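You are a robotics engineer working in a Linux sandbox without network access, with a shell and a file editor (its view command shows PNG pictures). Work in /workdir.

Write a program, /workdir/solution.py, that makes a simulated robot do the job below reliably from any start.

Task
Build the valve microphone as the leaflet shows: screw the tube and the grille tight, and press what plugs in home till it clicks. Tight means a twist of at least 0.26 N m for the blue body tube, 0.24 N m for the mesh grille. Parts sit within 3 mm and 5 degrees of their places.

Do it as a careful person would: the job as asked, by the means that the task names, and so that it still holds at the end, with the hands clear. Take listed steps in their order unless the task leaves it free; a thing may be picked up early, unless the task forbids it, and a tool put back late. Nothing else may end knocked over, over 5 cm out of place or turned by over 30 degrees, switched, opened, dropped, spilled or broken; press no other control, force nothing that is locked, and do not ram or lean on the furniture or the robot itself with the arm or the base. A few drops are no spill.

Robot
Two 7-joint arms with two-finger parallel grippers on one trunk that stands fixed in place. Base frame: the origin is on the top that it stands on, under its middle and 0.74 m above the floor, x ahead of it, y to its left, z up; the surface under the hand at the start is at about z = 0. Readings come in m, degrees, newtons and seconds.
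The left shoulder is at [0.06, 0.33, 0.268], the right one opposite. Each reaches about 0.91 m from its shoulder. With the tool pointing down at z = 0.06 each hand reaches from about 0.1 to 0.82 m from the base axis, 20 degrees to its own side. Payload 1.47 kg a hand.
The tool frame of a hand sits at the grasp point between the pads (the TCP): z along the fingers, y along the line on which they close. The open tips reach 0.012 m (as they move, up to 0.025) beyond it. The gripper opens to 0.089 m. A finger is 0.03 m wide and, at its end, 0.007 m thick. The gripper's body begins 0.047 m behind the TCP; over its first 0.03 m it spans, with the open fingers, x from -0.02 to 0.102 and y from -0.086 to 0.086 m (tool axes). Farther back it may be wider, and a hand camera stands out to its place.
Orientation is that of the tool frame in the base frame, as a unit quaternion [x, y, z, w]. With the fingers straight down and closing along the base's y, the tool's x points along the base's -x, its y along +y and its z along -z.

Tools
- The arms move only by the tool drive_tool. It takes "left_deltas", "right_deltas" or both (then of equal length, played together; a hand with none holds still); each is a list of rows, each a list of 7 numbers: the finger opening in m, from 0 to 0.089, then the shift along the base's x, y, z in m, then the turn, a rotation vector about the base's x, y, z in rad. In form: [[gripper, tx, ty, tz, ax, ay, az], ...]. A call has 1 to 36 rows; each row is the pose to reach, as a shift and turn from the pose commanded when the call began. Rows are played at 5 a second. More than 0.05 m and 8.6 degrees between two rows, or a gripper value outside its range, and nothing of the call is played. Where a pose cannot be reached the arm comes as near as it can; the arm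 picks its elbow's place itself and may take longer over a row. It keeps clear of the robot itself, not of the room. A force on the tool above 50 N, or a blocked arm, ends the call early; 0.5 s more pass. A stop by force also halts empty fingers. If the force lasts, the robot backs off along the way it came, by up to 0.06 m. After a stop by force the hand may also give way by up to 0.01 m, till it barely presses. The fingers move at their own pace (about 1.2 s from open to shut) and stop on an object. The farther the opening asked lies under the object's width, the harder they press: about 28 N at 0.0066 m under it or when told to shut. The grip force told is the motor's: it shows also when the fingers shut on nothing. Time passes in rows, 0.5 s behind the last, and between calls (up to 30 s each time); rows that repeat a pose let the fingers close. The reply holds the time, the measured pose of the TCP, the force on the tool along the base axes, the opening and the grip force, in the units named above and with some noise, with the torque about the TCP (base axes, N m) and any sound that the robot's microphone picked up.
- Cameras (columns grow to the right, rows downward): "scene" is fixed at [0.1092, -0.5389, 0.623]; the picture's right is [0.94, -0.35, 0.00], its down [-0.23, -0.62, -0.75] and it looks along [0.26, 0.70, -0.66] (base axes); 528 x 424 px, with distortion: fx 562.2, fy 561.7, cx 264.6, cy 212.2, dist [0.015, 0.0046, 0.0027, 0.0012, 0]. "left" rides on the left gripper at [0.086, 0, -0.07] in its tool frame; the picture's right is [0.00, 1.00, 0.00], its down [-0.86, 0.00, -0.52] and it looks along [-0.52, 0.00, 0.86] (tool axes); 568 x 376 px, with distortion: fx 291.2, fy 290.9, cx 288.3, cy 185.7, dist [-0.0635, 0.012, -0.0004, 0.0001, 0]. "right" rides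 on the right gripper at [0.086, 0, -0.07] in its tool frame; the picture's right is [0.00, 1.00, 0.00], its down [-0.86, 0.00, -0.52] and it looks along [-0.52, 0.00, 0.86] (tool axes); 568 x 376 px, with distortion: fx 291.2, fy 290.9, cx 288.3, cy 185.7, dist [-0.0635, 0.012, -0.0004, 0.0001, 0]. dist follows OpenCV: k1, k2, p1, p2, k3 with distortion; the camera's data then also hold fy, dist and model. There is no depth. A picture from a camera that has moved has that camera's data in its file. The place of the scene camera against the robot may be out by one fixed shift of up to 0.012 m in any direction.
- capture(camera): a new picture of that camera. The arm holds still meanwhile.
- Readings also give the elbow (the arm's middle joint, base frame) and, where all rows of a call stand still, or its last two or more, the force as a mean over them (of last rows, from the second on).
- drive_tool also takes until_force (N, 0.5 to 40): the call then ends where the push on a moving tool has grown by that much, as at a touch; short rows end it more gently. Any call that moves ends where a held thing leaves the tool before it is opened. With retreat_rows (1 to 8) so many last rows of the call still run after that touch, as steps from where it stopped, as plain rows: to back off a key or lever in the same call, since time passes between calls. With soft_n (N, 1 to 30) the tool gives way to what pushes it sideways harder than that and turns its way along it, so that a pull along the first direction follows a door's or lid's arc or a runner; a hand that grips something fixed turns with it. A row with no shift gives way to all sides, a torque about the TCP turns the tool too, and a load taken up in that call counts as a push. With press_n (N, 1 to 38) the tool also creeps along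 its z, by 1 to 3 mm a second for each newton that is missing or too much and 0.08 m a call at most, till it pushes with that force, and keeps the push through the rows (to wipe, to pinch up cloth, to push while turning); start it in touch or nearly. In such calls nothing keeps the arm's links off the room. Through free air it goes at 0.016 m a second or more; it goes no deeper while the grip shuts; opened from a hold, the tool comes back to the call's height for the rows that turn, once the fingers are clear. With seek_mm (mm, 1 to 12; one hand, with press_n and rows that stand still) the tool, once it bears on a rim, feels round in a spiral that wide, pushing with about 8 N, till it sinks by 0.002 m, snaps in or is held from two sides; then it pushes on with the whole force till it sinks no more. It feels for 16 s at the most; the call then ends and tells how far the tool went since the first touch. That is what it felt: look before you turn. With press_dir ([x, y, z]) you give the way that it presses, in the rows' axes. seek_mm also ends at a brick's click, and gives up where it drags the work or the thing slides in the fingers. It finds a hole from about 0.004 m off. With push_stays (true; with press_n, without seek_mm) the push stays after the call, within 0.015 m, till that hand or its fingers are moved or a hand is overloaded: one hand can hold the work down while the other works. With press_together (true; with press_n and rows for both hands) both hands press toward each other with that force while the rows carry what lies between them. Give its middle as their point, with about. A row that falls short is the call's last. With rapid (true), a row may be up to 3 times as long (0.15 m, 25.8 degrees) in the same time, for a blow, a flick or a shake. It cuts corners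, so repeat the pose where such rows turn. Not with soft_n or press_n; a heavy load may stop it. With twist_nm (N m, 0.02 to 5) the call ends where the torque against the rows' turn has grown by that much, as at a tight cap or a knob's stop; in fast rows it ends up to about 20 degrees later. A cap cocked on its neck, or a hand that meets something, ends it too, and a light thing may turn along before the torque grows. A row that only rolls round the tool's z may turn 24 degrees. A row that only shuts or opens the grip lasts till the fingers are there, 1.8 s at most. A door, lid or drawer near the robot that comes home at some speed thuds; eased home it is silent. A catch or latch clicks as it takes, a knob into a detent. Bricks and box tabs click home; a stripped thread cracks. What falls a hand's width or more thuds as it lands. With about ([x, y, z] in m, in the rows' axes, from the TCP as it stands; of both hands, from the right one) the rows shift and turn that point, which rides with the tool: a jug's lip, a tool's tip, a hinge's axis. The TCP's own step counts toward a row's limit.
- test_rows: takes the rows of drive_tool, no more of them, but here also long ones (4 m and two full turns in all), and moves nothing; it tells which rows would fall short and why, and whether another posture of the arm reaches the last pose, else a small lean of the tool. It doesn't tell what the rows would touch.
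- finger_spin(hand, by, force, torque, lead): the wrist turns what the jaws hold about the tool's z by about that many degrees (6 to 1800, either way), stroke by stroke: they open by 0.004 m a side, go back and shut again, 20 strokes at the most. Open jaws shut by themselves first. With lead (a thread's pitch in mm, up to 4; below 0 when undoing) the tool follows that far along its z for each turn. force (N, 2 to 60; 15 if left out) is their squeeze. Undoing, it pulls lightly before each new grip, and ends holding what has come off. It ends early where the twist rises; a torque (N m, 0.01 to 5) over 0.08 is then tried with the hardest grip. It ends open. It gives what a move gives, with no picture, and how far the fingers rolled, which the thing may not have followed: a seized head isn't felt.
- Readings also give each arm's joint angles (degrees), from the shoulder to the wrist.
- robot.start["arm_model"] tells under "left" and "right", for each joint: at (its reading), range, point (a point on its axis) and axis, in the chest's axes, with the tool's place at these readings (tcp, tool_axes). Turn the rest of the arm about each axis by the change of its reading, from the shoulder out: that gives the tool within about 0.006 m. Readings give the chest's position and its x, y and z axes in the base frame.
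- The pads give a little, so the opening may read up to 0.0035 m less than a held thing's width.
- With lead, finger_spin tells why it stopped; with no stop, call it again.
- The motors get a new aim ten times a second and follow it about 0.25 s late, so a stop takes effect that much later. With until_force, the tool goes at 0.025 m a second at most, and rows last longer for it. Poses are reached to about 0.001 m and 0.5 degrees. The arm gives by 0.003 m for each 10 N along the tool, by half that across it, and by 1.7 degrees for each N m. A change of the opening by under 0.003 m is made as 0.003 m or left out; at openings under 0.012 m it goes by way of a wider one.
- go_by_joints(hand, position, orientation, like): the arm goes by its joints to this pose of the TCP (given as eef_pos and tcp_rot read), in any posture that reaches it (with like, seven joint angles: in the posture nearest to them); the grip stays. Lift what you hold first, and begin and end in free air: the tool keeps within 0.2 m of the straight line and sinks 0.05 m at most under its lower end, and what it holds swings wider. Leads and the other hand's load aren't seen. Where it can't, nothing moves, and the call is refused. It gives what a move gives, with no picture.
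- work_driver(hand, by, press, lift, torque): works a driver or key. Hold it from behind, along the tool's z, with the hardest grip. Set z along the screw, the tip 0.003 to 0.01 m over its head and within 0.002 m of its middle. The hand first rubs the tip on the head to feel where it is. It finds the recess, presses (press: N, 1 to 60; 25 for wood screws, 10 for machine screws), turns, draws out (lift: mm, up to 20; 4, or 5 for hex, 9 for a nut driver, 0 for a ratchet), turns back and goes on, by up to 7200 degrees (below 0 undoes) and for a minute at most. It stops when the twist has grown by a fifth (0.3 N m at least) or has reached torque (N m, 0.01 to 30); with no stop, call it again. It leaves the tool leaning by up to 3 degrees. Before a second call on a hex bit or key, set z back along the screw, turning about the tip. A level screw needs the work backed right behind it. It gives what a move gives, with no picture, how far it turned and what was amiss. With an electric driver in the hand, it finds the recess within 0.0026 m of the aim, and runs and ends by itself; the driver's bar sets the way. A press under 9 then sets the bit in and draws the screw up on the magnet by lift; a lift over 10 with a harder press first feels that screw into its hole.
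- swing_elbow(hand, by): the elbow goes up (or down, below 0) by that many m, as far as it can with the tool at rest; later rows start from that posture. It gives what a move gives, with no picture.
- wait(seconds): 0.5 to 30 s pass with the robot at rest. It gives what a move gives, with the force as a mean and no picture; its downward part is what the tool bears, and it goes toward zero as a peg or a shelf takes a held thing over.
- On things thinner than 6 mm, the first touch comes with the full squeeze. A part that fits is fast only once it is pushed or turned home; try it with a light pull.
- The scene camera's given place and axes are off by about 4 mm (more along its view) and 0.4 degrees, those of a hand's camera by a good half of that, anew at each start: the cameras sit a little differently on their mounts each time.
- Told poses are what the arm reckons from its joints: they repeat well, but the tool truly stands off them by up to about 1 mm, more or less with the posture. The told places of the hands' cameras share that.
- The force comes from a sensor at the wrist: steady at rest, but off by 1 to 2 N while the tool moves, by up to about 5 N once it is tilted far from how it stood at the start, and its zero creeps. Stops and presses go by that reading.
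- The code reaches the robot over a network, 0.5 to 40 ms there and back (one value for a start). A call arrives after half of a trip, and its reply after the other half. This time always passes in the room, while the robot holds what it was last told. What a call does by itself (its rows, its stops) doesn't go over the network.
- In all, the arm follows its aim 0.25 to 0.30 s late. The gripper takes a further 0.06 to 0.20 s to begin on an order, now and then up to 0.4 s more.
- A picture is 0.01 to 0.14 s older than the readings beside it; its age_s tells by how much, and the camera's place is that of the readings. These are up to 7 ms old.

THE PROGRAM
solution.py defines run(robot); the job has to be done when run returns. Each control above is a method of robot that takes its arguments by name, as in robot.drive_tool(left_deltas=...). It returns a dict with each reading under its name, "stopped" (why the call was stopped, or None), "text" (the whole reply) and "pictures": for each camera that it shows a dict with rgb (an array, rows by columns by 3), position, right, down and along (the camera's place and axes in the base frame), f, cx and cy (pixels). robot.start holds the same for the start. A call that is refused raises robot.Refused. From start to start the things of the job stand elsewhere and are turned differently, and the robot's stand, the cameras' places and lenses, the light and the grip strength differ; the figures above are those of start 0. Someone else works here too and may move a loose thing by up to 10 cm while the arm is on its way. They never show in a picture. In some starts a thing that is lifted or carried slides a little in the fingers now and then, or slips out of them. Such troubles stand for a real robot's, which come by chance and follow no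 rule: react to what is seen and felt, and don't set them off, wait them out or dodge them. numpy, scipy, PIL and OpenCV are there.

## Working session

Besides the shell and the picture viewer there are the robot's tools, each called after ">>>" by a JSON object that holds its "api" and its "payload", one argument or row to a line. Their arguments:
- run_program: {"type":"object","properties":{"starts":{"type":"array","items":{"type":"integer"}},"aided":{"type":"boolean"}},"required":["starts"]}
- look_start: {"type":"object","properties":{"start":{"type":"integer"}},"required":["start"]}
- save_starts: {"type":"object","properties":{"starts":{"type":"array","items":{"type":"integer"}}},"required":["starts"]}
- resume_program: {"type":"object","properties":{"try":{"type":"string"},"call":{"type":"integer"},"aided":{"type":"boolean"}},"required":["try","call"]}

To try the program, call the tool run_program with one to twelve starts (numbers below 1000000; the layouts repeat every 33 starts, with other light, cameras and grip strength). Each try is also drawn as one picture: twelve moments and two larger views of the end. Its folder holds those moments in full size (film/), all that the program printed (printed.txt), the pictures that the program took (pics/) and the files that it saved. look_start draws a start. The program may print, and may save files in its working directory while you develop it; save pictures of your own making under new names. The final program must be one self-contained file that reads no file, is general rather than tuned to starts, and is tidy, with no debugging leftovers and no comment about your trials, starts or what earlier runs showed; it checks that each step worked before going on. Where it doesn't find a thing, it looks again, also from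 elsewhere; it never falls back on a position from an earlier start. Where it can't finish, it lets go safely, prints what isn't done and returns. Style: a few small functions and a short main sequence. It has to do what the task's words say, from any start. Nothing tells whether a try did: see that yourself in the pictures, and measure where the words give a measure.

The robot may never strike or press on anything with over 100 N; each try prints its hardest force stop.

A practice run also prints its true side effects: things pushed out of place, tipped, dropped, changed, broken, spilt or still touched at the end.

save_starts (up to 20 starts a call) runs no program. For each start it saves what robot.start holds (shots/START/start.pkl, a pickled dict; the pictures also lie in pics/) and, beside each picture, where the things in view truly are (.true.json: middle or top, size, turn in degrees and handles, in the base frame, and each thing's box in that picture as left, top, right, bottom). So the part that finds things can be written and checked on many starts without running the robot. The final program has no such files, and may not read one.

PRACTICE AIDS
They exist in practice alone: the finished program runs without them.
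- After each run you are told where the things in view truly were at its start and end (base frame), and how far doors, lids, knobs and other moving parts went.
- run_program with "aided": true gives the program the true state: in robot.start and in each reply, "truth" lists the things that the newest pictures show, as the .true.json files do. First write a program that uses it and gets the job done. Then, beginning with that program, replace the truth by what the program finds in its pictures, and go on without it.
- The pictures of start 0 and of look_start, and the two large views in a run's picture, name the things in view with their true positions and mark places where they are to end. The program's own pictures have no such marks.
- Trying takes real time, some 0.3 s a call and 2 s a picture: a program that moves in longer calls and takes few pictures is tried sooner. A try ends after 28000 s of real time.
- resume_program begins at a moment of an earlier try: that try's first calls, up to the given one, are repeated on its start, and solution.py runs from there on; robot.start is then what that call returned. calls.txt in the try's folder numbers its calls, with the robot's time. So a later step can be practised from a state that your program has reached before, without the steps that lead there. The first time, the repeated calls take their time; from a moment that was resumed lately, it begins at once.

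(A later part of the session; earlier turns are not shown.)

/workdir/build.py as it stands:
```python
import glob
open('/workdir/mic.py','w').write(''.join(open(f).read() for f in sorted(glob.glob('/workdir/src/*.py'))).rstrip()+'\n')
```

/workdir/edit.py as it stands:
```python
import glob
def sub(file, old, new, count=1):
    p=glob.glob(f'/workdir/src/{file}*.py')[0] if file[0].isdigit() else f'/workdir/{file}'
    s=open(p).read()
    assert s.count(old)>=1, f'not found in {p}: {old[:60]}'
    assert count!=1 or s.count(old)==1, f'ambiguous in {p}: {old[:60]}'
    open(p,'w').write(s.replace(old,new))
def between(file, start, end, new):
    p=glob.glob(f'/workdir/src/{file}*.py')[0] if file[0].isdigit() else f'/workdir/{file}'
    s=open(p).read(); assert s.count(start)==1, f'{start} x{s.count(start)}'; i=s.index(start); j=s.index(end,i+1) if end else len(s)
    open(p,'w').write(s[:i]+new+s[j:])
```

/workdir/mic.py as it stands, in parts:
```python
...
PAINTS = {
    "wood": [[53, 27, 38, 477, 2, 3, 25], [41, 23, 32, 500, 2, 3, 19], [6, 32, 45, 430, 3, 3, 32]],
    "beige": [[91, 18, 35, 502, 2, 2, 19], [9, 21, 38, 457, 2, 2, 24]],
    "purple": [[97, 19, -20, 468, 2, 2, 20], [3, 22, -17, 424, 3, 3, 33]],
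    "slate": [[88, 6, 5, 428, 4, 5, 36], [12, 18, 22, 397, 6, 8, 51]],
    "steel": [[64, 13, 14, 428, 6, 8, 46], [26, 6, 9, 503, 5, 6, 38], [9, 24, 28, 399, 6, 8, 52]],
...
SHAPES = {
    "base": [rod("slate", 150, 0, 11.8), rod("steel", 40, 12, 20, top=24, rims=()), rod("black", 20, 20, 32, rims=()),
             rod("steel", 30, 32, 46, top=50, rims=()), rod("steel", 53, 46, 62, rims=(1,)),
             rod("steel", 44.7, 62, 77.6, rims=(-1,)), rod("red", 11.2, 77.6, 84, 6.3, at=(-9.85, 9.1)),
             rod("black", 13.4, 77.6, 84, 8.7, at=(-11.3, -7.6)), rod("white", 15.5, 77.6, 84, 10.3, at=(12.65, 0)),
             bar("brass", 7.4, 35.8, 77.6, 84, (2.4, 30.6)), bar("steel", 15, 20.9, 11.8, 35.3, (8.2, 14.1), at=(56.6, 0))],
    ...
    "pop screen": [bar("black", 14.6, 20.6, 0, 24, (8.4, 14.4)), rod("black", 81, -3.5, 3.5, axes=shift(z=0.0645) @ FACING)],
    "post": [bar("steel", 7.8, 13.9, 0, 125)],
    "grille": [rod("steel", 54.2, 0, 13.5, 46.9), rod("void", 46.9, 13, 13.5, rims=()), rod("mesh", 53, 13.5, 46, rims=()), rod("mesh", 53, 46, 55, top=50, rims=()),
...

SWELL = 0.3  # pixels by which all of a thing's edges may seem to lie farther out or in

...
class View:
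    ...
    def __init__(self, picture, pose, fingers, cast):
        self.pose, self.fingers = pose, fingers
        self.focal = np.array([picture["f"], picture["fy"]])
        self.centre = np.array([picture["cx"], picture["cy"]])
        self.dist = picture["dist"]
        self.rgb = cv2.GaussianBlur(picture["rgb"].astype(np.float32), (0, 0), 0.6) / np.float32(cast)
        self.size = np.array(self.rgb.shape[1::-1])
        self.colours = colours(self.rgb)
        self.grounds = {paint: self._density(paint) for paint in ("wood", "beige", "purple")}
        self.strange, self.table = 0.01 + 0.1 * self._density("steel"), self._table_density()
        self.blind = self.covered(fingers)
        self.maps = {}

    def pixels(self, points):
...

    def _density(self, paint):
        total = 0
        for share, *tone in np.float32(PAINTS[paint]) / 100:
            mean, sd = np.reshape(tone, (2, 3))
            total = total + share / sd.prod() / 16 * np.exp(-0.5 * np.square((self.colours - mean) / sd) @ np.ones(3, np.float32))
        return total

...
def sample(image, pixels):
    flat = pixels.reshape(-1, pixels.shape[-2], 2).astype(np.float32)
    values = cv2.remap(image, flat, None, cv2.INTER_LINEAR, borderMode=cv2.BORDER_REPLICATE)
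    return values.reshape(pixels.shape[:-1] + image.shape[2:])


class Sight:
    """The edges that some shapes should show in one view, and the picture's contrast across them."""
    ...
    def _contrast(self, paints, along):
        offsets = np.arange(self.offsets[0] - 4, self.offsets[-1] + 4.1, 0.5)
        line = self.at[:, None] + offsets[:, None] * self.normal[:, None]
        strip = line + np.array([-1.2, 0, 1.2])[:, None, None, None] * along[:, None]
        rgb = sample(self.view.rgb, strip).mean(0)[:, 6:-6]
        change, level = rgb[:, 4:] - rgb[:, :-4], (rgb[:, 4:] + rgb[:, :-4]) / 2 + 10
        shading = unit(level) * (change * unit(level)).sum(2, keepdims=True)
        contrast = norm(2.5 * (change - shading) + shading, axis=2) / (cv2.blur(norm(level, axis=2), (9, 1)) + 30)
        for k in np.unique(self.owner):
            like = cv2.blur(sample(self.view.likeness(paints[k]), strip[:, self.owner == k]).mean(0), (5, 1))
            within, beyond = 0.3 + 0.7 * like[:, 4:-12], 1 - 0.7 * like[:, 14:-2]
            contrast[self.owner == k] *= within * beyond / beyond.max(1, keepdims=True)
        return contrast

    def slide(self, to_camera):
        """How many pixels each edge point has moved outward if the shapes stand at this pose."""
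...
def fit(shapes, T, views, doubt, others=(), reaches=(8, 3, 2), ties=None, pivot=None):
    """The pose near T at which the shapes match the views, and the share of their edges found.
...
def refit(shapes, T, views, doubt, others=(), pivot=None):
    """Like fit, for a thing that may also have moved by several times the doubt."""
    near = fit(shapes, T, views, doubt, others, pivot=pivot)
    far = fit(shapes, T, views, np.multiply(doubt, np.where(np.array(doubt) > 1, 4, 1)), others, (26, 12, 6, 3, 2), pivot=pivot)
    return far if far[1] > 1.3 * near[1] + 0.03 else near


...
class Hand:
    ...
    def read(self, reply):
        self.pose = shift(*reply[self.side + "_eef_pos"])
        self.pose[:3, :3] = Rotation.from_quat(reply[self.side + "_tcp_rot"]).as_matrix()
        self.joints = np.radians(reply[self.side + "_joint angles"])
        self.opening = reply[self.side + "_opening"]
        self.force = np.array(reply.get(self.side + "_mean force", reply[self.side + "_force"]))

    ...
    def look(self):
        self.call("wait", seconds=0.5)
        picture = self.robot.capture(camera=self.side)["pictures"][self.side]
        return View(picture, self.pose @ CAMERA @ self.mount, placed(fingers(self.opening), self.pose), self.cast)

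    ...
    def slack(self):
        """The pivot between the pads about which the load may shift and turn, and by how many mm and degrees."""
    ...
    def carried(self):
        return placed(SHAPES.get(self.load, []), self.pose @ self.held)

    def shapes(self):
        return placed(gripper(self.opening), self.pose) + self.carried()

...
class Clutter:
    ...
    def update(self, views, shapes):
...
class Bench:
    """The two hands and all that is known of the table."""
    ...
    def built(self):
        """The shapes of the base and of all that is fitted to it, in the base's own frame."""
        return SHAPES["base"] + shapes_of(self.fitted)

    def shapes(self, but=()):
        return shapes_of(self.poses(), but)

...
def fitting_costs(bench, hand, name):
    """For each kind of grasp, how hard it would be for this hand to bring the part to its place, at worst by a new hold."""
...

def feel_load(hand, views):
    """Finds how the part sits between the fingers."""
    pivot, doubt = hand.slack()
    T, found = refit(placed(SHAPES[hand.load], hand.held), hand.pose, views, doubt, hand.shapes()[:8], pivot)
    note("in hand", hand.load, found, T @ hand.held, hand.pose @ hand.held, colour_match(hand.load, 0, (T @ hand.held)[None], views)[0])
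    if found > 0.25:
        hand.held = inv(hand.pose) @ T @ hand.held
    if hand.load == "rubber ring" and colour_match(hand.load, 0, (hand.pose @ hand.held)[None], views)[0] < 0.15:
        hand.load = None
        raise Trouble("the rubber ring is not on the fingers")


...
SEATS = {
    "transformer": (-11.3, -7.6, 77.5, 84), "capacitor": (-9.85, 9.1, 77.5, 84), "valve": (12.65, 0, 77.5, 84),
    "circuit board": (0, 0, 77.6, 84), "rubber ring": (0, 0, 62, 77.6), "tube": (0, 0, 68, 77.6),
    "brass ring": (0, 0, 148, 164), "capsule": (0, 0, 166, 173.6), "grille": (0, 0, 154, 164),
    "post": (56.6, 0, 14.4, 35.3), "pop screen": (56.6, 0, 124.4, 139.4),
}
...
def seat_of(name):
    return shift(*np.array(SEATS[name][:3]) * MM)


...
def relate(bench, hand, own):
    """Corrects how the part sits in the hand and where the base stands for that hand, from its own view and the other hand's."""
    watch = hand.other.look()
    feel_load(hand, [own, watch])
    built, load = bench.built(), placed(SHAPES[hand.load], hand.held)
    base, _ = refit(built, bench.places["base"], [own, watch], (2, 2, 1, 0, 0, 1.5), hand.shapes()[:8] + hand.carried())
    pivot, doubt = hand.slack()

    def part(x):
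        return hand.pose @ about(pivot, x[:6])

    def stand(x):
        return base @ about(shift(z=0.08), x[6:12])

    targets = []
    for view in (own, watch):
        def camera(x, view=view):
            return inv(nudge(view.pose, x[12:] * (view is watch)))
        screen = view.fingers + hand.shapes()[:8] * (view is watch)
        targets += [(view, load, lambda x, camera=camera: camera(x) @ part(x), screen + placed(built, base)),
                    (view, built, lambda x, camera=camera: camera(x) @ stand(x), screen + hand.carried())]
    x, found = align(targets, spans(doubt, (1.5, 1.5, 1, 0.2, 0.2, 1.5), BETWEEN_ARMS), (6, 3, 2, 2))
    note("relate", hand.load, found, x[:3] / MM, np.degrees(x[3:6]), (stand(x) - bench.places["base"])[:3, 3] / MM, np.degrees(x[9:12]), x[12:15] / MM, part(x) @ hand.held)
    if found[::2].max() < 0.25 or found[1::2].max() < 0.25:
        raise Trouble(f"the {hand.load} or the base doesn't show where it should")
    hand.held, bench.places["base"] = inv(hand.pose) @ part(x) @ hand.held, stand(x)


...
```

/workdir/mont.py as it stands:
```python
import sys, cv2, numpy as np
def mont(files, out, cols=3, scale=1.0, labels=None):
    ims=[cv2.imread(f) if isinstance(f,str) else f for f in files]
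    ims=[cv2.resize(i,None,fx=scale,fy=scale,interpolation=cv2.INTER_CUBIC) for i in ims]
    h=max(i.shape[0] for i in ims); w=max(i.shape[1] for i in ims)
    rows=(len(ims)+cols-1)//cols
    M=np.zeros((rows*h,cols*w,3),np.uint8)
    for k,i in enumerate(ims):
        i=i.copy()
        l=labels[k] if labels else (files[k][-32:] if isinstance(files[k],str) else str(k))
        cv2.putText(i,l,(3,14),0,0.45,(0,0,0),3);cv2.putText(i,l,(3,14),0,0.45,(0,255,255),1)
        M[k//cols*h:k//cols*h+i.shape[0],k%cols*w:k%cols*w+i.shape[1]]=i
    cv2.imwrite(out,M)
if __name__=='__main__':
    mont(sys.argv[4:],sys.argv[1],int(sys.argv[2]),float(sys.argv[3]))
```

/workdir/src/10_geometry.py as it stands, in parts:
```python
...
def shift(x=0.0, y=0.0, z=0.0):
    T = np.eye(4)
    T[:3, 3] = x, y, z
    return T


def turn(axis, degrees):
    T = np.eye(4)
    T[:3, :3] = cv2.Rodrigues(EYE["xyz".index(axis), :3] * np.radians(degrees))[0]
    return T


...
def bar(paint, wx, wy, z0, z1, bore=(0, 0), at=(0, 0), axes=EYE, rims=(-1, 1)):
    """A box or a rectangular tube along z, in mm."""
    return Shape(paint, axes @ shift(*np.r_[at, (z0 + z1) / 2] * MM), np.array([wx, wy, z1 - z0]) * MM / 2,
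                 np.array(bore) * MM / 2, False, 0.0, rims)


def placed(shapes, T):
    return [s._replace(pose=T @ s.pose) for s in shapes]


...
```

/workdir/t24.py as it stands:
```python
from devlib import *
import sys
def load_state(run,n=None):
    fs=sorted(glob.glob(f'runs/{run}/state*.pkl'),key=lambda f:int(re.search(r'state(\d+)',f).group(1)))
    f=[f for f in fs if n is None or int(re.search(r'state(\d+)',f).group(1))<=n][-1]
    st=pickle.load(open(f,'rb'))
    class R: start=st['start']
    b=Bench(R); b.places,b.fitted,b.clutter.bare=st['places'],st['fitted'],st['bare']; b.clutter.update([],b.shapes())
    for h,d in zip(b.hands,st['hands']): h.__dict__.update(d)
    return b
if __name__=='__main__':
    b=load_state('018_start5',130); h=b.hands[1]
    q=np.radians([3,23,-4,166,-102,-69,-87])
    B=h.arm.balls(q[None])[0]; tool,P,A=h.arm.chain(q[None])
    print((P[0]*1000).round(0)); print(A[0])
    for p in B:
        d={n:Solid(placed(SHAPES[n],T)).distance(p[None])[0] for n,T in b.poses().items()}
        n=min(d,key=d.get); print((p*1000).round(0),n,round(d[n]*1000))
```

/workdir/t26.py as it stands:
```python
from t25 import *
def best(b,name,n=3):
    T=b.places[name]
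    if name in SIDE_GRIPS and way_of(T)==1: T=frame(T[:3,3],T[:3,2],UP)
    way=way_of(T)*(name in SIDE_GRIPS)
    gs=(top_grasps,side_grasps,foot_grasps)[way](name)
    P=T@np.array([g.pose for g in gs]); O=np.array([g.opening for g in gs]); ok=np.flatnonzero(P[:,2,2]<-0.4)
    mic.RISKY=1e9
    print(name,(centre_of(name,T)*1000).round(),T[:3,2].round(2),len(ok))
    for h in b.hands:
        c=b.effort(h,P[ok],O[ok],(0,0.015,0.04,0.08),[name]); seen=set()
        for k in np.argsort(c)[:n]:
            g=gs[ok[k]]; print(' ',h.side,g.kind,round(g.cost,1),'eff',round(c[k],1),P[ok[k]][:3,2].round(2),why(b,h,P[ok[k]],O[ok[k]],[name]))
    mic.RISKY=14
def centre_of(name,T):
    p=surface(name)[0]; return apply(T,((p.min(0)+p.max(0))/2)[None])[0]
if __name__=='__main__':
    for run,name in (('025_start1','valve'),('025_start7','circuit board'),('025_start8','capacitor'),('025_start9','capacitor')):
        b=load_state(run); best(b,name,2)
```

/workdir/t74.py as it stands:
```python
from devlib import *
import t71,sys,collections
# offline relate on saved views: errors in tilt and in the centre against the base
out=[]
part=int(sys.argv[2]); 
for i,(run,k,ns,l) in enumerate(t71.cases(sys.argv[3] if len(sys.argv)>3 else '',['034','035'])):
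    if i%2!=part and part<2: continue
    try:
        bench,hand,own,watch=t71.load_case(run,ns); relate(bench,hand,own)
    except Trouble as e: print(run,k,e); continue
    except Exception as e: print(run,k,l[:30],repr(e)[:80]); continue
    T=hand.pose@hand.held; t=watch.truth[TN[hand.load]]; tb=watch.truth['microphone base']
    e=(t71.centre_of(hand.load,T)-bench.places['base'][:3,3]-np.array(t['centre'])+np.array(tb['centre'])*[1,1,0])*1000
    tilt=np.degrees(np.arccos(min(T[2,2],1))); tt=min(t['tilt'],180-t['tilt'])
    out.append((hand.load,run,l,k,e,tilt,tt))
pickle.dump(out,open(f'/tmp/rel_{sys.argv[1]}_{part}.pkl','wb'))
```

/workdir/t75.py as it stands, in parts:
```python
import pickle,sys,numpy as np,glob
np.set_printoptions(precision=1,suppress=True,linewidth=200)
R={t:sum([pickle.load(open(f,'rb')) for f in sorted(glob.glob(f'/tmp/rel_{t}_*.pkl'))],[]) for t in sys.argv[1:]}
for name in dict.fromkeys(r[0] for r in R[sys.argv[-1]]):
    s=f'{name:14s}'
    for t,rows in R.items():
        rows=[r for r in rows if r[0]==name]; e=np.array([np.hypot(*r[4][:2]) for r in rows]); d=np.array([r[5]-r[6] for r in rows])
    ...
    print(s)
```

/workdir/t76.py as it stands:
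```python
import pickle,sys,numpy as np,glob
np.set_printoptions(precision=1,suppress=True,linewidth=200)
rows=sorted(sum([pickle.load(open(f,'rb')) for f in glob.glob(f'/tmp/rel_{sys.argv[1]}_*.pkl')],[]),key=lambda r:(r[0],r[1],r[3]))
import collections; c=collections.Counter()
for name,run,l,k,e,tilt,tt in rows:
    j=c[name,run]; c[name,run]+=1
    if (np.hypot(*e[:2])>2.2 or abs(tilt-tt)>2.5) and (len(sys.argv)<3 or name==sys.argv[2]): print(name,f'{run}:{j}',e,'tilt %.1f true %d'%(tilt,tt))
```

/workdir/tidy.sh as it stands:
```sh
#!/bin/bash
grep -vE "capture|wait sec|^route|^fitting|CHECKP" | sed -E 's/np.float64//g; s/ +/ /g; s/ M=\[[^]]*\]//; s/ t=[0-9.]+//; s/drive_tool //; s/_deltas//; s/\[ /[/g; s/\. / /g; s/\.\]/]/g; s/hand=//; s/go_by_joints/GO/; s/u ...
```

View /workdir/v/a.png

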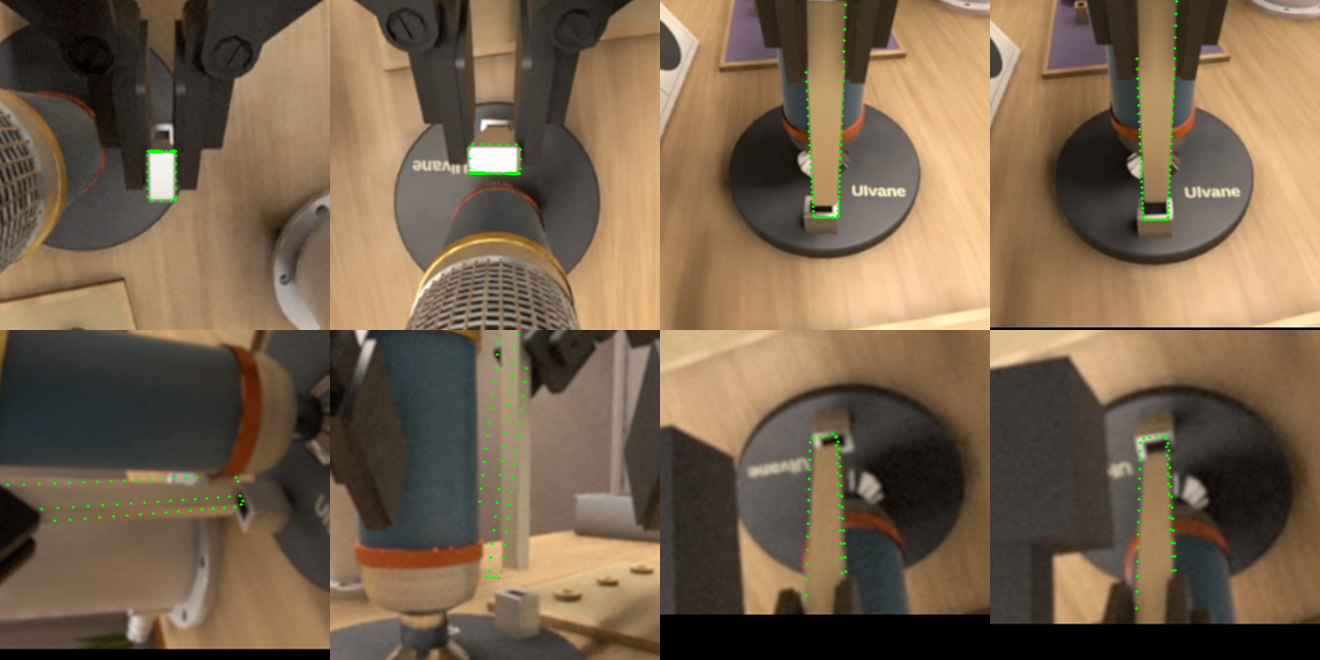

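```bash
cd /workdir && cat src/15_paints.py | cut -c1-170 | head -32; python - <<'E'
from edit import *
sub('30','''        self.maps = {}
''','''        self.maps, self.fresh = {}, np.ones(self.blind.shape, np.float32)
''')
sub('30','''    def _density(self, paint):''','''    def beside(self, shapes, T, screen):
        """The same view, with no heed to the edges of these shapes."""
        sight, view, lines = Sight(self, shapes, inv(self.pose) @ T, self.fingers + screen, 1), copy(self), np.zeros(self.blind.shape, np.uint8)
        along = 3 * sight.normal[:, ::-1] * [1, -1]
        cv2.polylines(lines, np.int32(np.rint(np.stack([sight.at - along, sight.at + along], axis=1))), False, 1)
        view.fresh = np.float32(distance_transform_edt(1 - lines) / 3).clip(0.2, 1) ** 2
        return view

    def _density(self, paint):''')
sub('30','''        return contrast

    def slide''','''        return contrast * sample(self.view.fresh, line[:, 8:-8])

    def slide''')
between('80','    watch = hand.other.look()\n','    pivot, doubt = hand.slack()','''    watch, built = hand.other.look(), bench.built()
    base, _ = refit(built, bench.places["base"], [own, watch], (2, 2, 1, 0, 0, 1.5), hand.shapes()[:8] + hand.carried())
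    bare = [view.beside(built, fit(built, base, [view], (1, 1, 1, 0, 0, 1), hand.shapes()[:8] + hand.carried(), (4, 2))[0], hand.shapes()[:8])
            for view in (own, watch)]
    feel_load(hand, bare, placed(built, base))
    load = placed(SHAPES[hand.load], hand.held)
''')
sub('80','for view in (own, watch):\n        def camera','for view, beside in zip((own, watch), bare):\n        def camera')
sub('80','targets += [(view, load,','targets += [(beside, load,')
sub('70','def feel_load(hand, views):','def feel_load(hand, views, others=()):')
sub('70','doubt, hand.shapes()[:8], pivot)','doubt, hand.shapes()[:8] + list(others), pivot)')
E
python build.py; export OMP_NUM_THREADS=1 OPENBLAS_NUM_THREADS=1; time (python t74.py b 0 post & python t74.py b 1 post; wait); python t75.py old new b; python t76.py b
```

```text
# ---------------------------------------------------------------- colours

WOOD = [0.26, 0.39, 4.8]
# Each paint is a mixture of tones: share, mean colour and its spread, all in hundredths.
PAINTS = {
    "wood": [[53, 27, 38, 477, 2, 3, 25], [41, 23, 32, 500, 2, 3, 19], [6, 32, 45, 430, 3, 3, 32]],
    "beige": [[91, 18, 35, 502, 2, 2, 19], [9, 21, 38, 457, 2, 2, 24]],
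    "purple": [[97, 19, -20, 468, 2, 2, 20], [3, 22, -17, 424, 3, 3, 33]],
    "slate": [[88, 6, 5, 428, 4, 5, 36], [12, 18, 22, 397, 6, 8, 51]],
    "steel": [[64, 13, 14, 428, 6, 8, 46], [26, 6, 9, 503, 5, 6, 38], [9, 24, 28, 399, 6, 8, 52]],
    "red": [[69, 84, 29, 415, 22, 9, 47], [31, 47, 13, 476, 22, 6, 31]],
    "black": [[56, 10, 7, 412, 5, 8, 47], [44, 19, 5, 357, 6, 18, 43]],
    "white": [[66, 6, 11, 523, 4, 6, 29], [34, 15, 25, 444, 6, 8, 34]],
    "brass": [[49, 10, 27, 497, 5, 10, 36], [42, 23, 52, 457, 7, 18, 45], [9, 38, 72, 419, 7, 31, 31]],
    "copper": [[41, 56, 64, 449, 6, 7, 29], [40, 66, 80, 422, 5, 9, 24], [19, 41, 50, 465, 6, 7, 43]],
    "gold": [[51, 36, 87, 434, 8, 23, 36], [49, 23, 62, 490, 7, 15, 27]],
    "glass": [[63, 18, 26, 454, 4, 6, 33], [37, 10, 13, 462, 5, 6, 28]],
    "core": [[71, 13, 12, 436, 5, 7, 32], [29, 22, 29, 414, 4, 7, 33]],
    "void": [[100, 3, 3, 290, 9, 10, 35]],
    "green": [[45, -86, 60, 426, 16, 6, 26], [28, -43, 43, 449, 14, 10, 29], [27, -7, 39, 487, 12, 24, 38]],
    "rubber": [[83, 58, 52, 464, 9, 8, 29], [17, 79, 82, 403, 8, 13, 38]],
    "blue": [[56, -45, -19, 441, 10, 5, 26], [31, -10, -8, 428, 11, 10, 40], [13, 13, 18, 407, 7, 10, 41]],
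    "ivory": [[62, 9, 14, 511, 5, 8, 31], [38, 18, 5, 432, 5, 12, 36]],
    "foil": [[43, 28, 96, 461, 5, 13, 35], [42, 7, 55, 527, 7, 20, 19], [16, 29, 30, 422, 10, 18, 40]],
    "mesh": [[55, 11, 12, 440, 6, 8, 50], [45, 22, 29, 424, 6, 9, 50]],
}


035_start19 2 the post or the base doesn't show where it should
post           | old: n=50 xy rms 3.41 >2:15 tilt rms 3.28 >2.5: 6 | new: n=50 xy rms 3.54 >2:14 tilt rms 3.03 >2.5: 7 | b: n=49 xy rms 3.02 >2:14 tilt rms 2.28 >2.5: 7
post 034_start14:0 [-2.2 -0.8 -0.8] tilt 1.3 true 1
post 034_start14:1 [-2.8 -0.3 -2.9] tilt 1.3 true 0
post 035_start19:2 [-1.2  3.5  0.7] tilt 5.1 true 2
post 035_start19:3 [-1.1  3.6 -6.2] tilt 8.8 true 6
post 035_start19:4 [ -2.9 -11.9   2.8] tilt 7.2 true 7
post 035_start2:0 [-1.7  1.8 -0.6] tilt 0.9 true 0
post 035_start2:1 [-2.4  3.1 -1.7] tilt 1.1 true 1
post 035_start7:0 [0.7 2.6 2. ] tilt 0.1 true 1
post 035_start7:1 [1.4 5.3 1.2] tilt 0.2 true 3
post 035_start7:2 [ 1.2  7.2 -0.3] tilt 3.5 true 13
post 035_start7:3 [1.  5.7 1. ] tilt 4.5 true 10
post 035_start7:4 [ 0.8  1.  -3.9] tilt 11.9 true 16
post 035_start7:5 [ 2.5  7.  -3. ] tilt 4.1 true 13
real	0m24.223s
user	0m47.143s
sys	0m0.574s
```

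```bash
cd /workdir && python - <<'E'
from edit import *
sub('30','''            contrast[self.owner == k] *= within * beyond / beyond.max(1, keepdims=True)
''','''            contrast[self.owner == k] *= MIR if paints[k] == "mirror" else within * beyond / beyond.max(1, keepdims=True)
''')
sub('30','SWELL = 0.3','import os; MIR = float(os.environ.get("MIR", 1))\nSWELL = 0.3')
sub('15','''    "mesh": [[55, 11, 12, 440, 6, 8, 50], [45, 22, 29, 424, 6, 9, 50]],
}
''','''    "mesh": [[55, 11, 12, 440, 6, 8, 50], [45, 22, 29, 424, 6, 9, 50]],
}
PAINTS["mirror"] = PAINTS["steel"]  # upright, it shows the table's colour
''')
sub('20','"post": [bar("steel"','"post": [bar("mirror"')
E
python build.py; export OMP_NUM_THREADS=1 OPENBLAS_NUM_THREADS=1; (MIR=1 python t74.py c 2 post & MIR=2 python t74.py d 2 post; wait); python t75.py b c d; python t76.py c; echo; python t76.py d;  MIR=2 python t71.py post 120 035_start19:3 035_start19:5 035_start7:2 035_start7:5
```

```text
post           | b: n=49 xy rms 3.02 >2:14 tilt rms 2.28 >2.5: 7 | c: n=50 xy rms 1.80 >2: 9 tilt rms 1.63 >2.5: 6 | d: n=50 xy rms 1.86 >2: 9 tilt rms 1.60 >2.5: 5
post 034_start14:1 [-2.4 -0.5 -1.3] tilt 0.7 true 0
post 035_start14:1 [ 1.2 -2.4 -2.3] tilt 4.2 true 1
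post 035_start19:3 [-1.4  1.7  0.6] tilt 3.7 true 2
post 035_start19:5 [-2.1  3.   3.8] tilt 8.5 true 7
post 035_start7:0 [0.6 2.6 1.8] tilt 0.1 true 1
post 035_start7:1 [1.1 4.4 0.9] tilt 0.3 true 3
post 035_start7:2 [ 0.5  2.5 -0.4] tilt 8.1 true 13
post 035_start7:3 [0.7 5.1 0.3] tilt 4.5 true 10
post 035_start7:4 [ 1.2  0.6 -4. ] tilt 12.2 true 16
post 035_start7:5 [ 1.5  3.  -1.9] tilt 7.8 true 13

post 034_start14:1 [-2.3 -0.5 -1.2] tilt 0.6 true 0
post 035_start14:1 [-2.5 -0.9 -2.3] tilt 0.6 true 1
post 035_start19:4 [-1.   2.3 -2. ] tilt 7.7 true 6
post 035_start19:5 [-2.1  2.7  3.5] tilt 8.9 true 7
post 035_start7:0 [0.6 2.5 1.8] tilt 0.1 true 1
post 035_start7:1 [1.2 5.  0.8] tilt 0.3 true 3
post 035_start7:2 [0.7 2.2 0.1] tilt 9.1 true 13
post 035_start7:3 [0.7 5.  0.2] tilt 4.4 true 10
post 035_start7:4 [ 1.2  0.5 -4. ] tilt 12.1 true 16
post 035_start7:5 [ 1.8  4.5 -2.4] tilt 6.9 true 13
035_start19:3 [188.43 224.99 103.67] tilt 3.3 TRUE [189. 224. 103.] 2
035_start19:5 [189.55 230.16 105.73] tilt 8.9 TRUE [190. 227. 102.] 7
035_start7:2 [324.06  10.01 109.27] tilt 9.1 TRUE [325.  12. 112.] 13
035_start7:5 [322.35   9.06 104.59] tilt 6.9 TRUE [322.   7. 108.] 13
```

View /workdir/v/a.png

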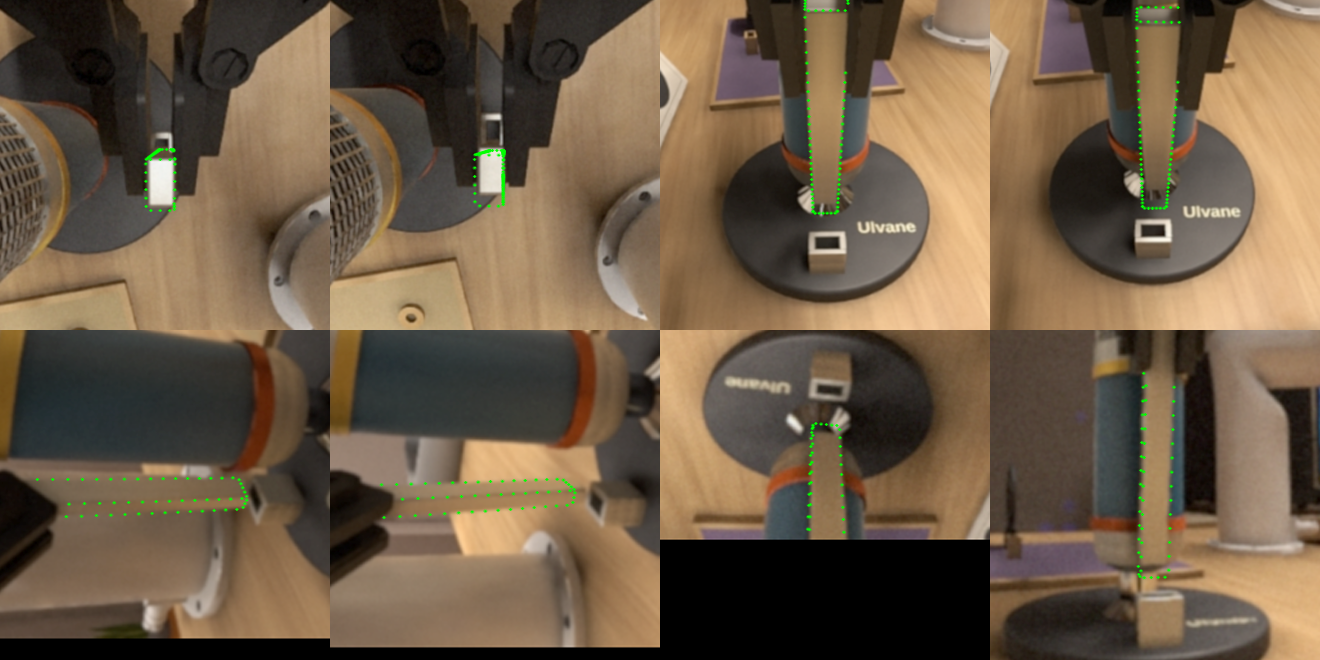

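```bash
cd /workdir && python - <<'E'
from edit import *
sub('30','import os; MIR = float(os.environ.get("MIR", 1))\n','')
sub('30','*= MIR if','*= 1.5 if')
E
python build.py; export OMP_NUM_THREADS=1 OPENBLAS_NUM_THREADS=1; (python t74.py e 0 & python t74.py e 1; wait); python t75.py new e; python t76.py e | grep -v "^post"
```

```text
034_start19 5 the transformer or the base doesn't show where it should
transformer    | new: n=50 xy rms 1.00 >2: 2 tilt rms 2.92 >2.5: 6 | e: n=49 xy rms 0.99 >2: 1 tilt rms 1.99 >2.5: 8
capacitor      | new: n=44 xy rms 0.73 >2: 0 tilt rms 0.61 >2.5: 0 | e: n=44 xy rms 0.77 >2: 0 tilt rms 0.66 >2.5: 0
valve          | new: n=42 xy rms 0.88 >2: 1 tilt rms 0.82 >2.5: 1 | e: n=42 xy rms 0.90 >2: 0 tilt rms 0.76 >2.5: 0
circuit board  | new: n=42 xy rms 1.28 >2: 4 tilt rms 0.86 >2.5: 1 | e: n=42 xy rms 1.31 >2: 4 tilt rms 0.92 >2.5: 0
rubber ring    | new: n=36 xy rms 0.80 >2: 0 tilt rms 0.49 >2.5: 0 | e: n=36 xy rms 0.80 >2: 0 tilt rms 0.51 >2.5: 0
tube           | new: n=36 xy rms 0.89 >2: 0 tilt rms 0.36 >2.5: 0 | e: n=36 xy rms 0.88 >2: 1 tilt rms 0.33 >2.5: 0
brass ring     | new: n=36 xy rms 1.06 >2: 1 tilt rms 0.48 >2.5: 0 | e: n=36 xy rms 1.02 >2: 1 tilt rms 0.48 >2.5: 0
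capsule        | new: n=42 xy rms 1.15 >2: 1 tilt rms 1.30 >2.5: 2 | e: n=42 xy rms 1.16 >2: 2 tilt rms 1.30 >2.5: 2
grille         | new: n=39 xy rms 1.44 >2: 2 tilt rms 21.64 >2.5: 3 | e: n=39 xy rms 1.63 >2: 3 tilt rms 22.97 >2.5: 3
post           | new: n=50 xy rms 3.54 >2:14 tilt rms 3.03 >2.5: 7 | e: n=50 xy rms 1.83 >2: 8 tilt rms 1.69 >2.5: 6
pop screen     | new: n=34 xy rms 1.20 >2: 2 tilt rms 0.76 >2.5: 1 | e: n=34 xy rms 1.26 >2: 3 tilt rms 0.93 >2.5: 2
capsule 034_start1:0 [-0.1 -1.1 -0.9] tilt 3.9 true 1
capsule 034_start14:1 [ 1.5  1.6 -1.4] tilt 1.1 true 1
capsule 035_start13:0 [-0.1  2.4 -0. ] tilt 3.5 true 2
capsule 035_start13:1 [-0.   1.5  0.5] tilt 0.5 true 6
circuit board 034_start0:0 [ 0.3 -2.9  1.3] tilt 0.3 true 1
circuit board 034_start18:0 [-1.6  2.3  0.4] tilt 0.5 true 0
circuit board 035_start14:2 [ 0.4 -2.5  0.2] tilt 3.4 true 4
circuit board 035_start18:0 [-3.1  1.8  0.7] tilt 0.7 true 1
grille 035_start10:0 [-2.3  5.3  6.2] tilt 1.2 true 87
grille 035_start10:1 [-1.3  5.5 -4.4] tilt 1.8 true 88
grille 035_start10:2 [-1.7 -1.4  0.6] tilt 1.0 true 77
pop screen 034_start3:0 [ 1.3 -2.4 -0.5] tilt 0.7 true 4
pop screen 035_start18:0 [ 1.8 -0.7  1.6] tilt 0.1 true 3
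pop screen 035_start18:1 [ 2.  -1.1  2.1] tilt 0.4 true 2
transformer 034_start0:1 [-0.1  0.4  0.5] tilt 0.3 true 4
transformer 034_start19:1 [ 0.3  1.5 -4.6] tilt 0.7 true 5
transformer 034_start19:4 [ 0.6  0.5 -1.6] tilt 1.7 true 9
transformer 035_start10:0 [-0.7  1.7  0.7] tilt 4.6 true 1
transformer 035_start18:1 [1.5 0.1 0.8] tilt 3.1 true 0
transformer 035_start19:1 [0. 1. 2.] tilt 3.8 true 0
transformer 035_start7:0 [1.2 1.  0.1] tilt 4.3 true 1
transformer 035_start8:0 [ 0.3 -0.   0.5] tilt 2.7 true 0
```

```bash
cd /workdir && awk '/CHECKPOINT [0-9]+ circuit board/{f=1} f' runs/035_start20/log.txt | grep -vE "capture|wait seconds|^route|^seen|^found|drive_tool" | ./tidy.sh 210 | awk '/CHECKPOINT [0-9]+ rubber/{g=1} g||/TROUBLE|seat|fitting|choices|put down/' | grep -vE "go_by_joints.*dq=[0-9] *$" | head -70
```

```text
choices circuit board ('left', (10.22), 6.0, 'loose', 30)
choices circuit board ('left', (9.46), 6.0, 'loose', 30)
choices circuit board ('left', (8.05), 6.0, 'loose', 30)
put down circuit board 4.56 [0.45 -0.23 0.04] 0.08
choices circuit board ('left', (8.28), 6.0, 'loose', 30) ('right', (7.22), 2.17, (22, -45), 22)
choices circuit board ('left', (7.28), 5.0, 'loose', 5) ('right', (7.01), 5.0, 'loose', 5)
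choices circuit board ('right', (7.01), 5.0, 'loose', 5)
put down circuit board 4.57 [0.45 -0.12 0.04] 0.07
choices circuit board ('left', (7.09), 5.0, 'loose', 5) ('right', (7.07), 5.0, 'loose', 5)
choices circuit board ('left', (7.1), 5.0, 'loose', 5) ('right', (7.07), 5.0, 'loose', 5)
choices circuit board ('right', (7.08), 5.0, 'loose', 5)
put down circuit board 4.56 [0.43 -0.16 0.04] 0.08
TROUBLE no hand can bring the circuit board to its place
choices circuit board ('left', (7.28), 5.0, 'loose', 5) ('right', (7.01), 5.0, 'loose', 5)
choices circuit board ('left', (7.28), 5.0, 'loose', 5) ('right', (7.01), 5.0, 'loose', 5)
choices circuit board ('right', (7.01), 5.0, 'loose', 5)
put down circuit board 4.53 [0.43 -0.14 0.04] 0.08
choices circuit board ('left', (7.26), 5.0, 'loose', 5) ('right', (7.01), 5.0, 'loose', 5)
choices circuit board ('left', (7.27), 5.0, 'loose', 5) ('right', (7.08), 2.17, (22, -45), 22)
choices circuit board ('right', (7.08), 2.17, (22, -45), 22)
TROUBLE the circuit board slipped from the fingers
choices circuit board ('left', (7.25), 5.0, 'loose', 5) ('right', (7.08), 5.0, 'loose', 5)
choices circuit board ('left', (7.25), 5.0, 'loose', 5) ('right', (7.08), 5.0, 'loose', 5)
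choices circuit board ('right', (7.08), 5.0, 'loose', 5)
put down circuit board 4.62 [0.46 -0.2 0.04] 0.08
choices circuit board ('left', (7.28), 5.0, 'loose', 5) ('right', (6.97), 5.0, 'loose', 5)
choices circuit board ('left', (7.28), 5.0, 'loose', 5) ('right', (6.94), 2.17, (22, 45), 22)
choices circuit board ('right', (6.94), 2.17, (22, 45), 22)
seat circuit board [3.74 100 ]
choices rubber ring ('left', (14.77), 0.3, (22, 0), 22)
choices rubber ring ('left', (14.83), 0.3, (22, 0), 22)
choices rubber ring ('left', (14.7), 0.0, (22, 0), 22)
seat rubber ring [100 100 100]
put down rubber ring 10.44 [0.44 -0.08 0.04] 0.07
choices rubber ring ('left', (14.92), 0.3, (22, 0), 22) ('right', (10.88), 0.3, (22, 0), 22)
choices rubber ring ('left', (14.92), 0.3, (22, 0), 22) ('right', (10.88), 0.3, (22, 0), 22)
choices rubber ring ('right', (10.89), 0.3, (22, 0), 22)
seat rubber ring [11.24 100 100 ]
TROUBLE the right arm did not get where it should
seat rubber ring [15.16 100 100 ]
TROUBLE the left arm finds no way
TROUBLE the left arm was stopped on its way
put down rubber ring 0.64 [0.44 -0.08 0.04] 0.07
choices rubber ring ('left', (14.92), 0.3, (22, 0), 22) ('right', (14.83), 0.3, (22, 0), 22)
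choices rubber ring ('left', (14.92), 0.3, (22, 0), 22) ('right', (14.83), 0.3, (22, 0), 22)
choices rubber ring ('right', (14.83), 0.3, (22, 0), 22)
seat rubber ring [24 100 100]
TROUBLE the right arm did not get where it should
seat rubber ring [29.6 100 100 ]
TROUBLE the left arm finds no way
```

```bash
cd /workdir && grep -n "TROUBLE the right arm did not get" runs/035_start20/log.txt | head -1; n=$(grep -n "TROUBLE the right arm did not get" runs/035_start20/log.txt | head -1 | cut -d: -f1); sed -n "$((n-9)),$((n))p" runs/035_start20/log.txt | ./tidy.sh 420; grep -E "^fitting" runs/035_start20/log.txt | uniq | ./tidy.sh 100; n=$(grep -n "TROUBLE the left arm was stopped" runs/035_start20/log.txt | head -1 | cut -d: -f1); sed -n "$((n-4)),$((n))p" runs/035_start20/log.txt | ./tidy.sh 420; grep "no route" runs/035_start20/log.txt -A1 | ./tidy.sh 200 | head; cat t55.py
```

```text
1034:TROUBLE the right arm did not get where it should
in hand rubber ring 0.66 c=[439.7 -80.6 34.1] tilt=0.8 c=[439.7 -80.9 33.8] tilt=1.2 0.46 TRUE [440 -80 34] tilt=0 yaw=-97.0
seat rubber ring [11.24 100 100 ]
 #727 GO right -> p=[440.3 -81.1 170.8] F=[0.6 0.5 0 ] w=23.7 g=0.1 q=[30 1 3 126 1 54 -58] dq=1 
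 #728 GO right -> p=[369.6 96.1 246.7] F=[0.4 0.1 -0.6] w=23.7 g=0.0 q=[52 10 2 101 0 69 11] dq=1 
 #729 GO right -> p=[212.1 220.4 321.7] F=[0.3 0.5 -0.7] w=23.7 g=0.2 q=[73 19 2 78 -1 83 80] dq=2 
 #730 right=13x[24 0.29 0.78 -110.36 -0.05 0.1 0.02] uf=8 -> p=[211.6 220.5 267.5] F=[0.4 0 -0.5] w=23.7 g=0.1 right hand out of reach, approached as far as the arm can: row 7 (row 7: the arm would meet the other arm; short by 0.01 m and 0.0 degrees)
TROUBLE the right arm did not get where it should
 #801 GO left -> p=[481.4 509.3 379.7] F=[0.2 -0.8 0.1] w=88.8 g=0.0 q=[-24 3 -12 90 24 97 36] dq=0 
 #801 REFUSED GO left [-29 7 -4 77 9 111 18]: it found no way there; nothing moved
 #802 GO left -> p=[519.3 581 457.9] F=[-1.1 0.6 2.3] w=88.8 g=0.3 q=[-29 4 -16 84 37 88 20] dq=10 stopped (left hand): the arm was blocked (arm near the other arm); the commanded pose is now the measured one
TROUBLE the left arm was stopped on its way
from t38 import *
for a in sys.argv[1:]:
    run,name=a.split(':'); name=name.replace('_',' '); b=upto(bench_of(run),name); print(run,'base',(b.places['base'][:2,3]*1000).round()); best(b,name,2)
```

View /workdir/runs/035_start20/film.png

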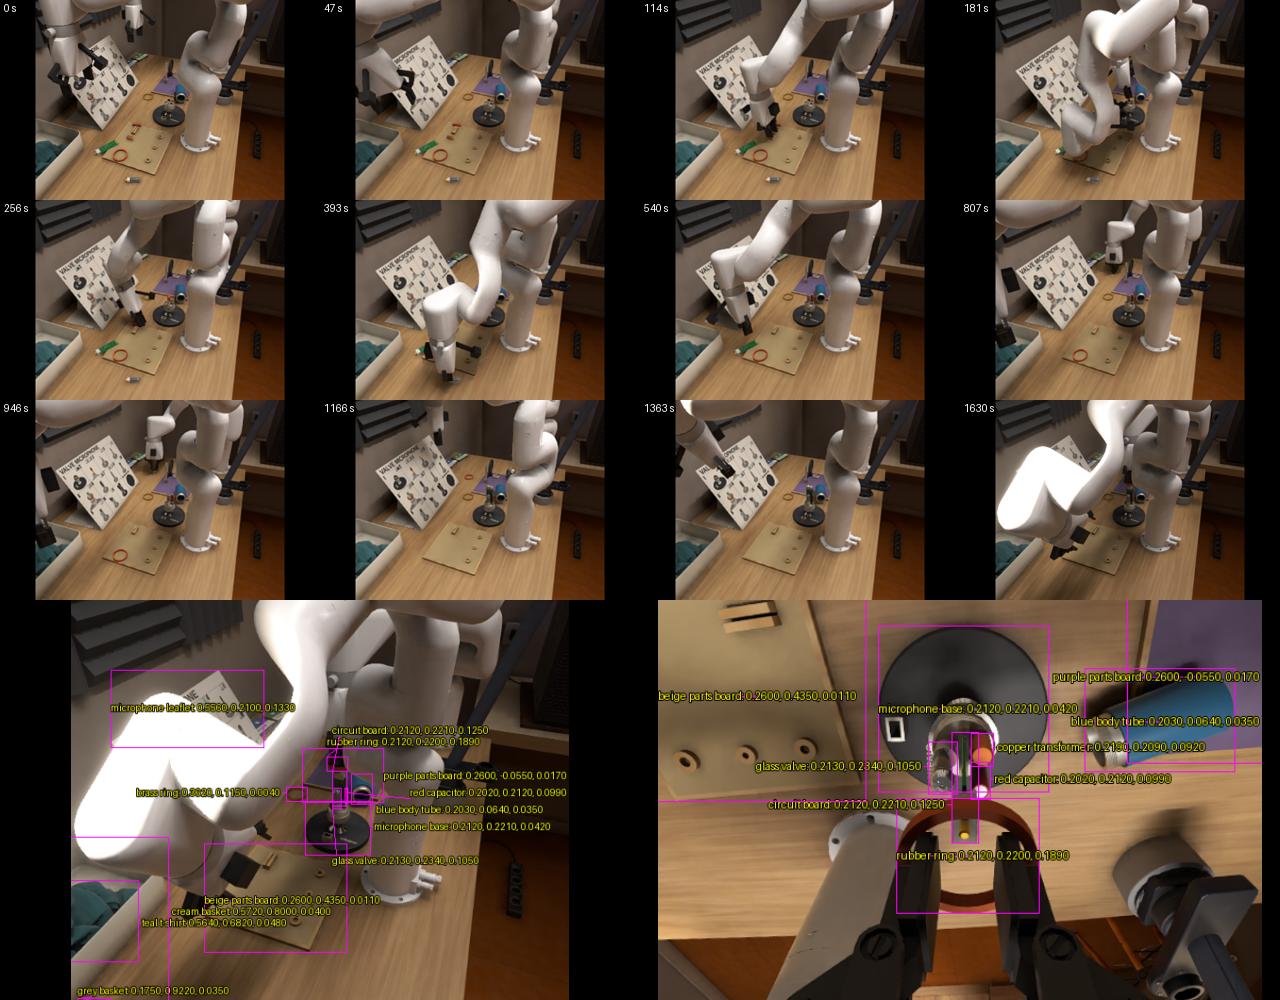

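```bash
cd /workdir; cat t38.py | head -30; cat t25.py | head -40; ls shots | wc -l; python - <<'E'
import json,glob
print(open(glob.glob('/workdir/shots/20/pics/*scene.true.json')[0]).read()[:500])
E
```

```text
"""grasp feasibility of each part in order"""
from t26 import *
def bench_of(run):
    b=load_state(run,10**9); b.fitted={}; b.places=pickle.load(open(f'runs/{run}/known.pkl','rb'))
    b.clutter.update([],b.shapes())
    for h in b.hands: h.load=None; h.joints=PARKED.copy(); h.pose=h.arm.chain(PARKED[None])[0][0]; h.mishaps=[]
    return b
def upto(b,name):
    for n in SEATS:
        if n==name: return b
        del b.places[n]; b.fitted[n]=seat_of(n)
if __name__=='__main__':
  for run in sorted(sum([glob.glob(f'runs/{a}*') for a in sys.argv[1:]],[])):
    run=run.split('/')[1]; b=bench_of(run); out=[]; t0=time.time(); said=[]
    mic.note=lambda *a: said.append(a)
    for name in SEATS:
        fitting={h:fitting_costs(b,h,name) for h in b.hands}
        try:
            h,g=choose_grasp(b,name,b.hands,fitting); c=min(x[1] for x in said[-1][2:])
            if c>7: out.append(f'{name} {c:.1f} (own {g.cost:.1f}, fit {[round(float(min(f.values())),1) for f in fitting.values()]}) {g.kind} {g.width*1000:.0f}')
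        except Trouble as e: out.append(f'{name} NONE')
        del b.places[name]; b.fitted[name]=seat_of(name)
    print(run,f'{time.time()-t0:.0f}s','; '.join(out),flush=True)
from t24 import *
import mic
def why(b,h,pose,opening,but,backs=(0,0.015,0.04,0.08),way=None):
    j,c=h.arm.solve(pose[None]); pts,m=cloud(round(opening/MM)); out=[f'strain {c[0]:.1f}']
    things={n:Solid(placed(SHAPES[n],T)).distance for n,T in b.poses().items() if n not in but}
    things.update(table=lambda p:p[...,2],clutter=b.clutter.distance,mast=Solid(MAST).distance)
    P=np.concatenate([apply(backed(pose,k,way),pts) for k in backs])+[0,0,0.0025]; M=np.tile(m,len(backs)); B=h.arm.balls(j)[0]
    for n,f in things.items():
        d=f(P); k=crowding(d[None],M)[0]; a=crowding(f(B)[None]-0.048,0.035)[0]
        if k>0.3: out.append(f'{n} {k:.1f} at {(pts[(d/M).argmin()%len(pts)]*1000).round()}')
        if a>0.3: out.append(f'{n}/arm {a:.1f}')
    return '; '.join(out)
def best_grasps(b,name,n=6):
    mic.RISKY=1e9
    T=b.places[name]; gs=top_grasps(name); P=T@np.array([g.pose for g in gs]); O=np.array([g.opening for g in gs]); ok=np.flatnonzero(P[:,2,2]<-0.4)
    for h in b.hands:
        c=b.effort(h,P[ok],O[ok],(0,0.015,0.04,0.08),[name]); seen=set()
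        for k in ok[np.argsort(c)]:
            if gs[k].kind not in seen and len(seen)<n: seen.add(gs[k].kind); print(h.side,gs[k].kind,round(gs[k].cost,1),why(b,h,P[k],O[k],[name]))
if __name__=='__main__':
    b=load_state('021')
    for n in ('transformer','capacitor','valve'): del b.places[n]
    print(b.places['circuit board']); best_grasps(b,'circuit board',4)
    v=rview('021',sorted(int(f[-8:-4]) for f in glob.glob('runs/021*/view*.pkl'))[4])
    im=v.raw[...,::-1].copy()
    cells=np.moveaxis(np.mgrid[:80,:180,:1],0,-1)[:,:,0]*0.01+[0,-0.9,0]
    for p in v.project(cells[b.clutter.depth>0]): cv2.circle(im,(int(p[0]),int(p[1])),1,(0,0,255),-1)
    cv2.imwrite('v/a.png',cv2.resize(im,None,fx=1.5,fy=1.5))
40
{"time_s": 0.0, "things": [{"name": "microphone base", "centre": [0.212, 0.221, 0.042], "size": [0.15, 0.15, 0.084], "yaw": 175.0, "tilt": 0, "foot_top_z": [0.0, 0.084], "box": [248, 210, 317, 270]}, {"name": "rubber ring", "centre": [0.305, 0.51, 0.013], "size": [0.055, 0.055, 0.007], "yaw": 83.0, "tilt": 0, "foot_top_z": [0.009, 0.016], "box": [164, 316, 196, 343]}, {"name": "brass ring", "centre": [0.362, 0.115, 0.004], "size": [0.056, 0.056, 0.007], "yaw": 11.0, "tilt": 0, "foot_top_z": [0.0
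```

```bash
cd /workdir && cat > t77.py <<'E'
from devlib import *
import json,sys,mic
def bench_for(s):
    st=pickle.load(open(f'shots/{s}/start.pkl','rb'))
    class R: start=st
    b=Bench(R); th={}
    for f in glob.glob(f'shots/{s}/pics/*.true.json'):
        th.update({t['name']:t for t in json.load(open(f))['things']})
    t=th['microphone base']; b.places['base']=shift(*t['centre'][:2])@turn('z',t['yaw']-90)
    b.clutter.bare=b.clutter.cells[...,0]<0.47; b.clutter.update([],b.shapes())
    return b,t
if __name__=='__main__':
  for s in range(33):
    b,t=bench_for(s); out=[]
    for name in SEATS:
        f=[min(fitting_costs(b,h,name).values()) for h in b.hands]
        if min(f)>2: out.append(f'{name} {f[0]:.0f}/{f[1]:.0f}')
        b.fitted[name]=seat_of(name)
    print(s,t['centre'][:2],t['yaw'],'r=%.0f'%(1000*norm(b.places['base'][:2,3]-b.hands[0].arm.points[0,:2])),'; '.join(out),flush=True)
E
export OMP_NUM_THREADS=1; python t77.py
```

```text
0 [0.232, 0.176] 75.0 r=231 
1 [0.364, 0.062] 3.0 r=405 
2 [0.27, 0.225] 172.0 r=235 
3 [0.224, -0.049] -34.0 r=413 
4 [0.265, 0.183] -80.0 r=252 
5 [0.263, 0.0] 121.0 r=388 
6 [0.295, -0.05] -90.0 r=447 
7 [0.318, -0.038] 177.0 r=449 
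8 [0.33, 0.06] 90.0 r=382 
9 [0.279, -0.06] 97.0 r=447 
10 [0.279, 0.203] -89.0 r=253 
11 [0.285, -0.13] -166.0 r=512 
12 [0.273, 0.142] -1.0 r=284 
13 [0.206, -0.04] -5.0 r=398 
14 [0.25, -0.037] -24.0 r=413 
15 [0.239, -0.035] 68.0 r=406 
16 [0.365, -0.037] -17.0 r=477 
17 [0.292, -0.052] -88.0 r=447 
18 [0.359, -0.158] -23.0 r=572 
19 [0.245, 0.218] -95.0 r=216 post 14/6
20 [0.212, 0.221] 175.0 r=187 rubber ring 14/10; tube 14/10; grille 14/10
21 [0.275, -0.139] -93.0 r=516 
22 [0.256, -0.055] -136.0 r=432 
23 [0.204, -0.111] -171.0 r=464 rubber ring 10/14
24 [0.251, -0.039] 18.0 r=416 
25 [0.269, -0.065] -83.0 r=447 
26 [0.342, 0.049] -17.0 r=398 
27 [0.231, -0.038] 7.0 r=406 
28 [0.238, -0.058] -31.0 r=427 
29 [0.201, -0.073] 3.0 r=427 rubber ring 13/3
30 [0.218, 0.199] -150.0 r=205 valve 6/5
31 [0.204, 0.002] 111.0 r=358 
32 [0.208, 0.212] -173.0 r=189 rubber ring 14/10; tube 14/7; grille 14/7
```

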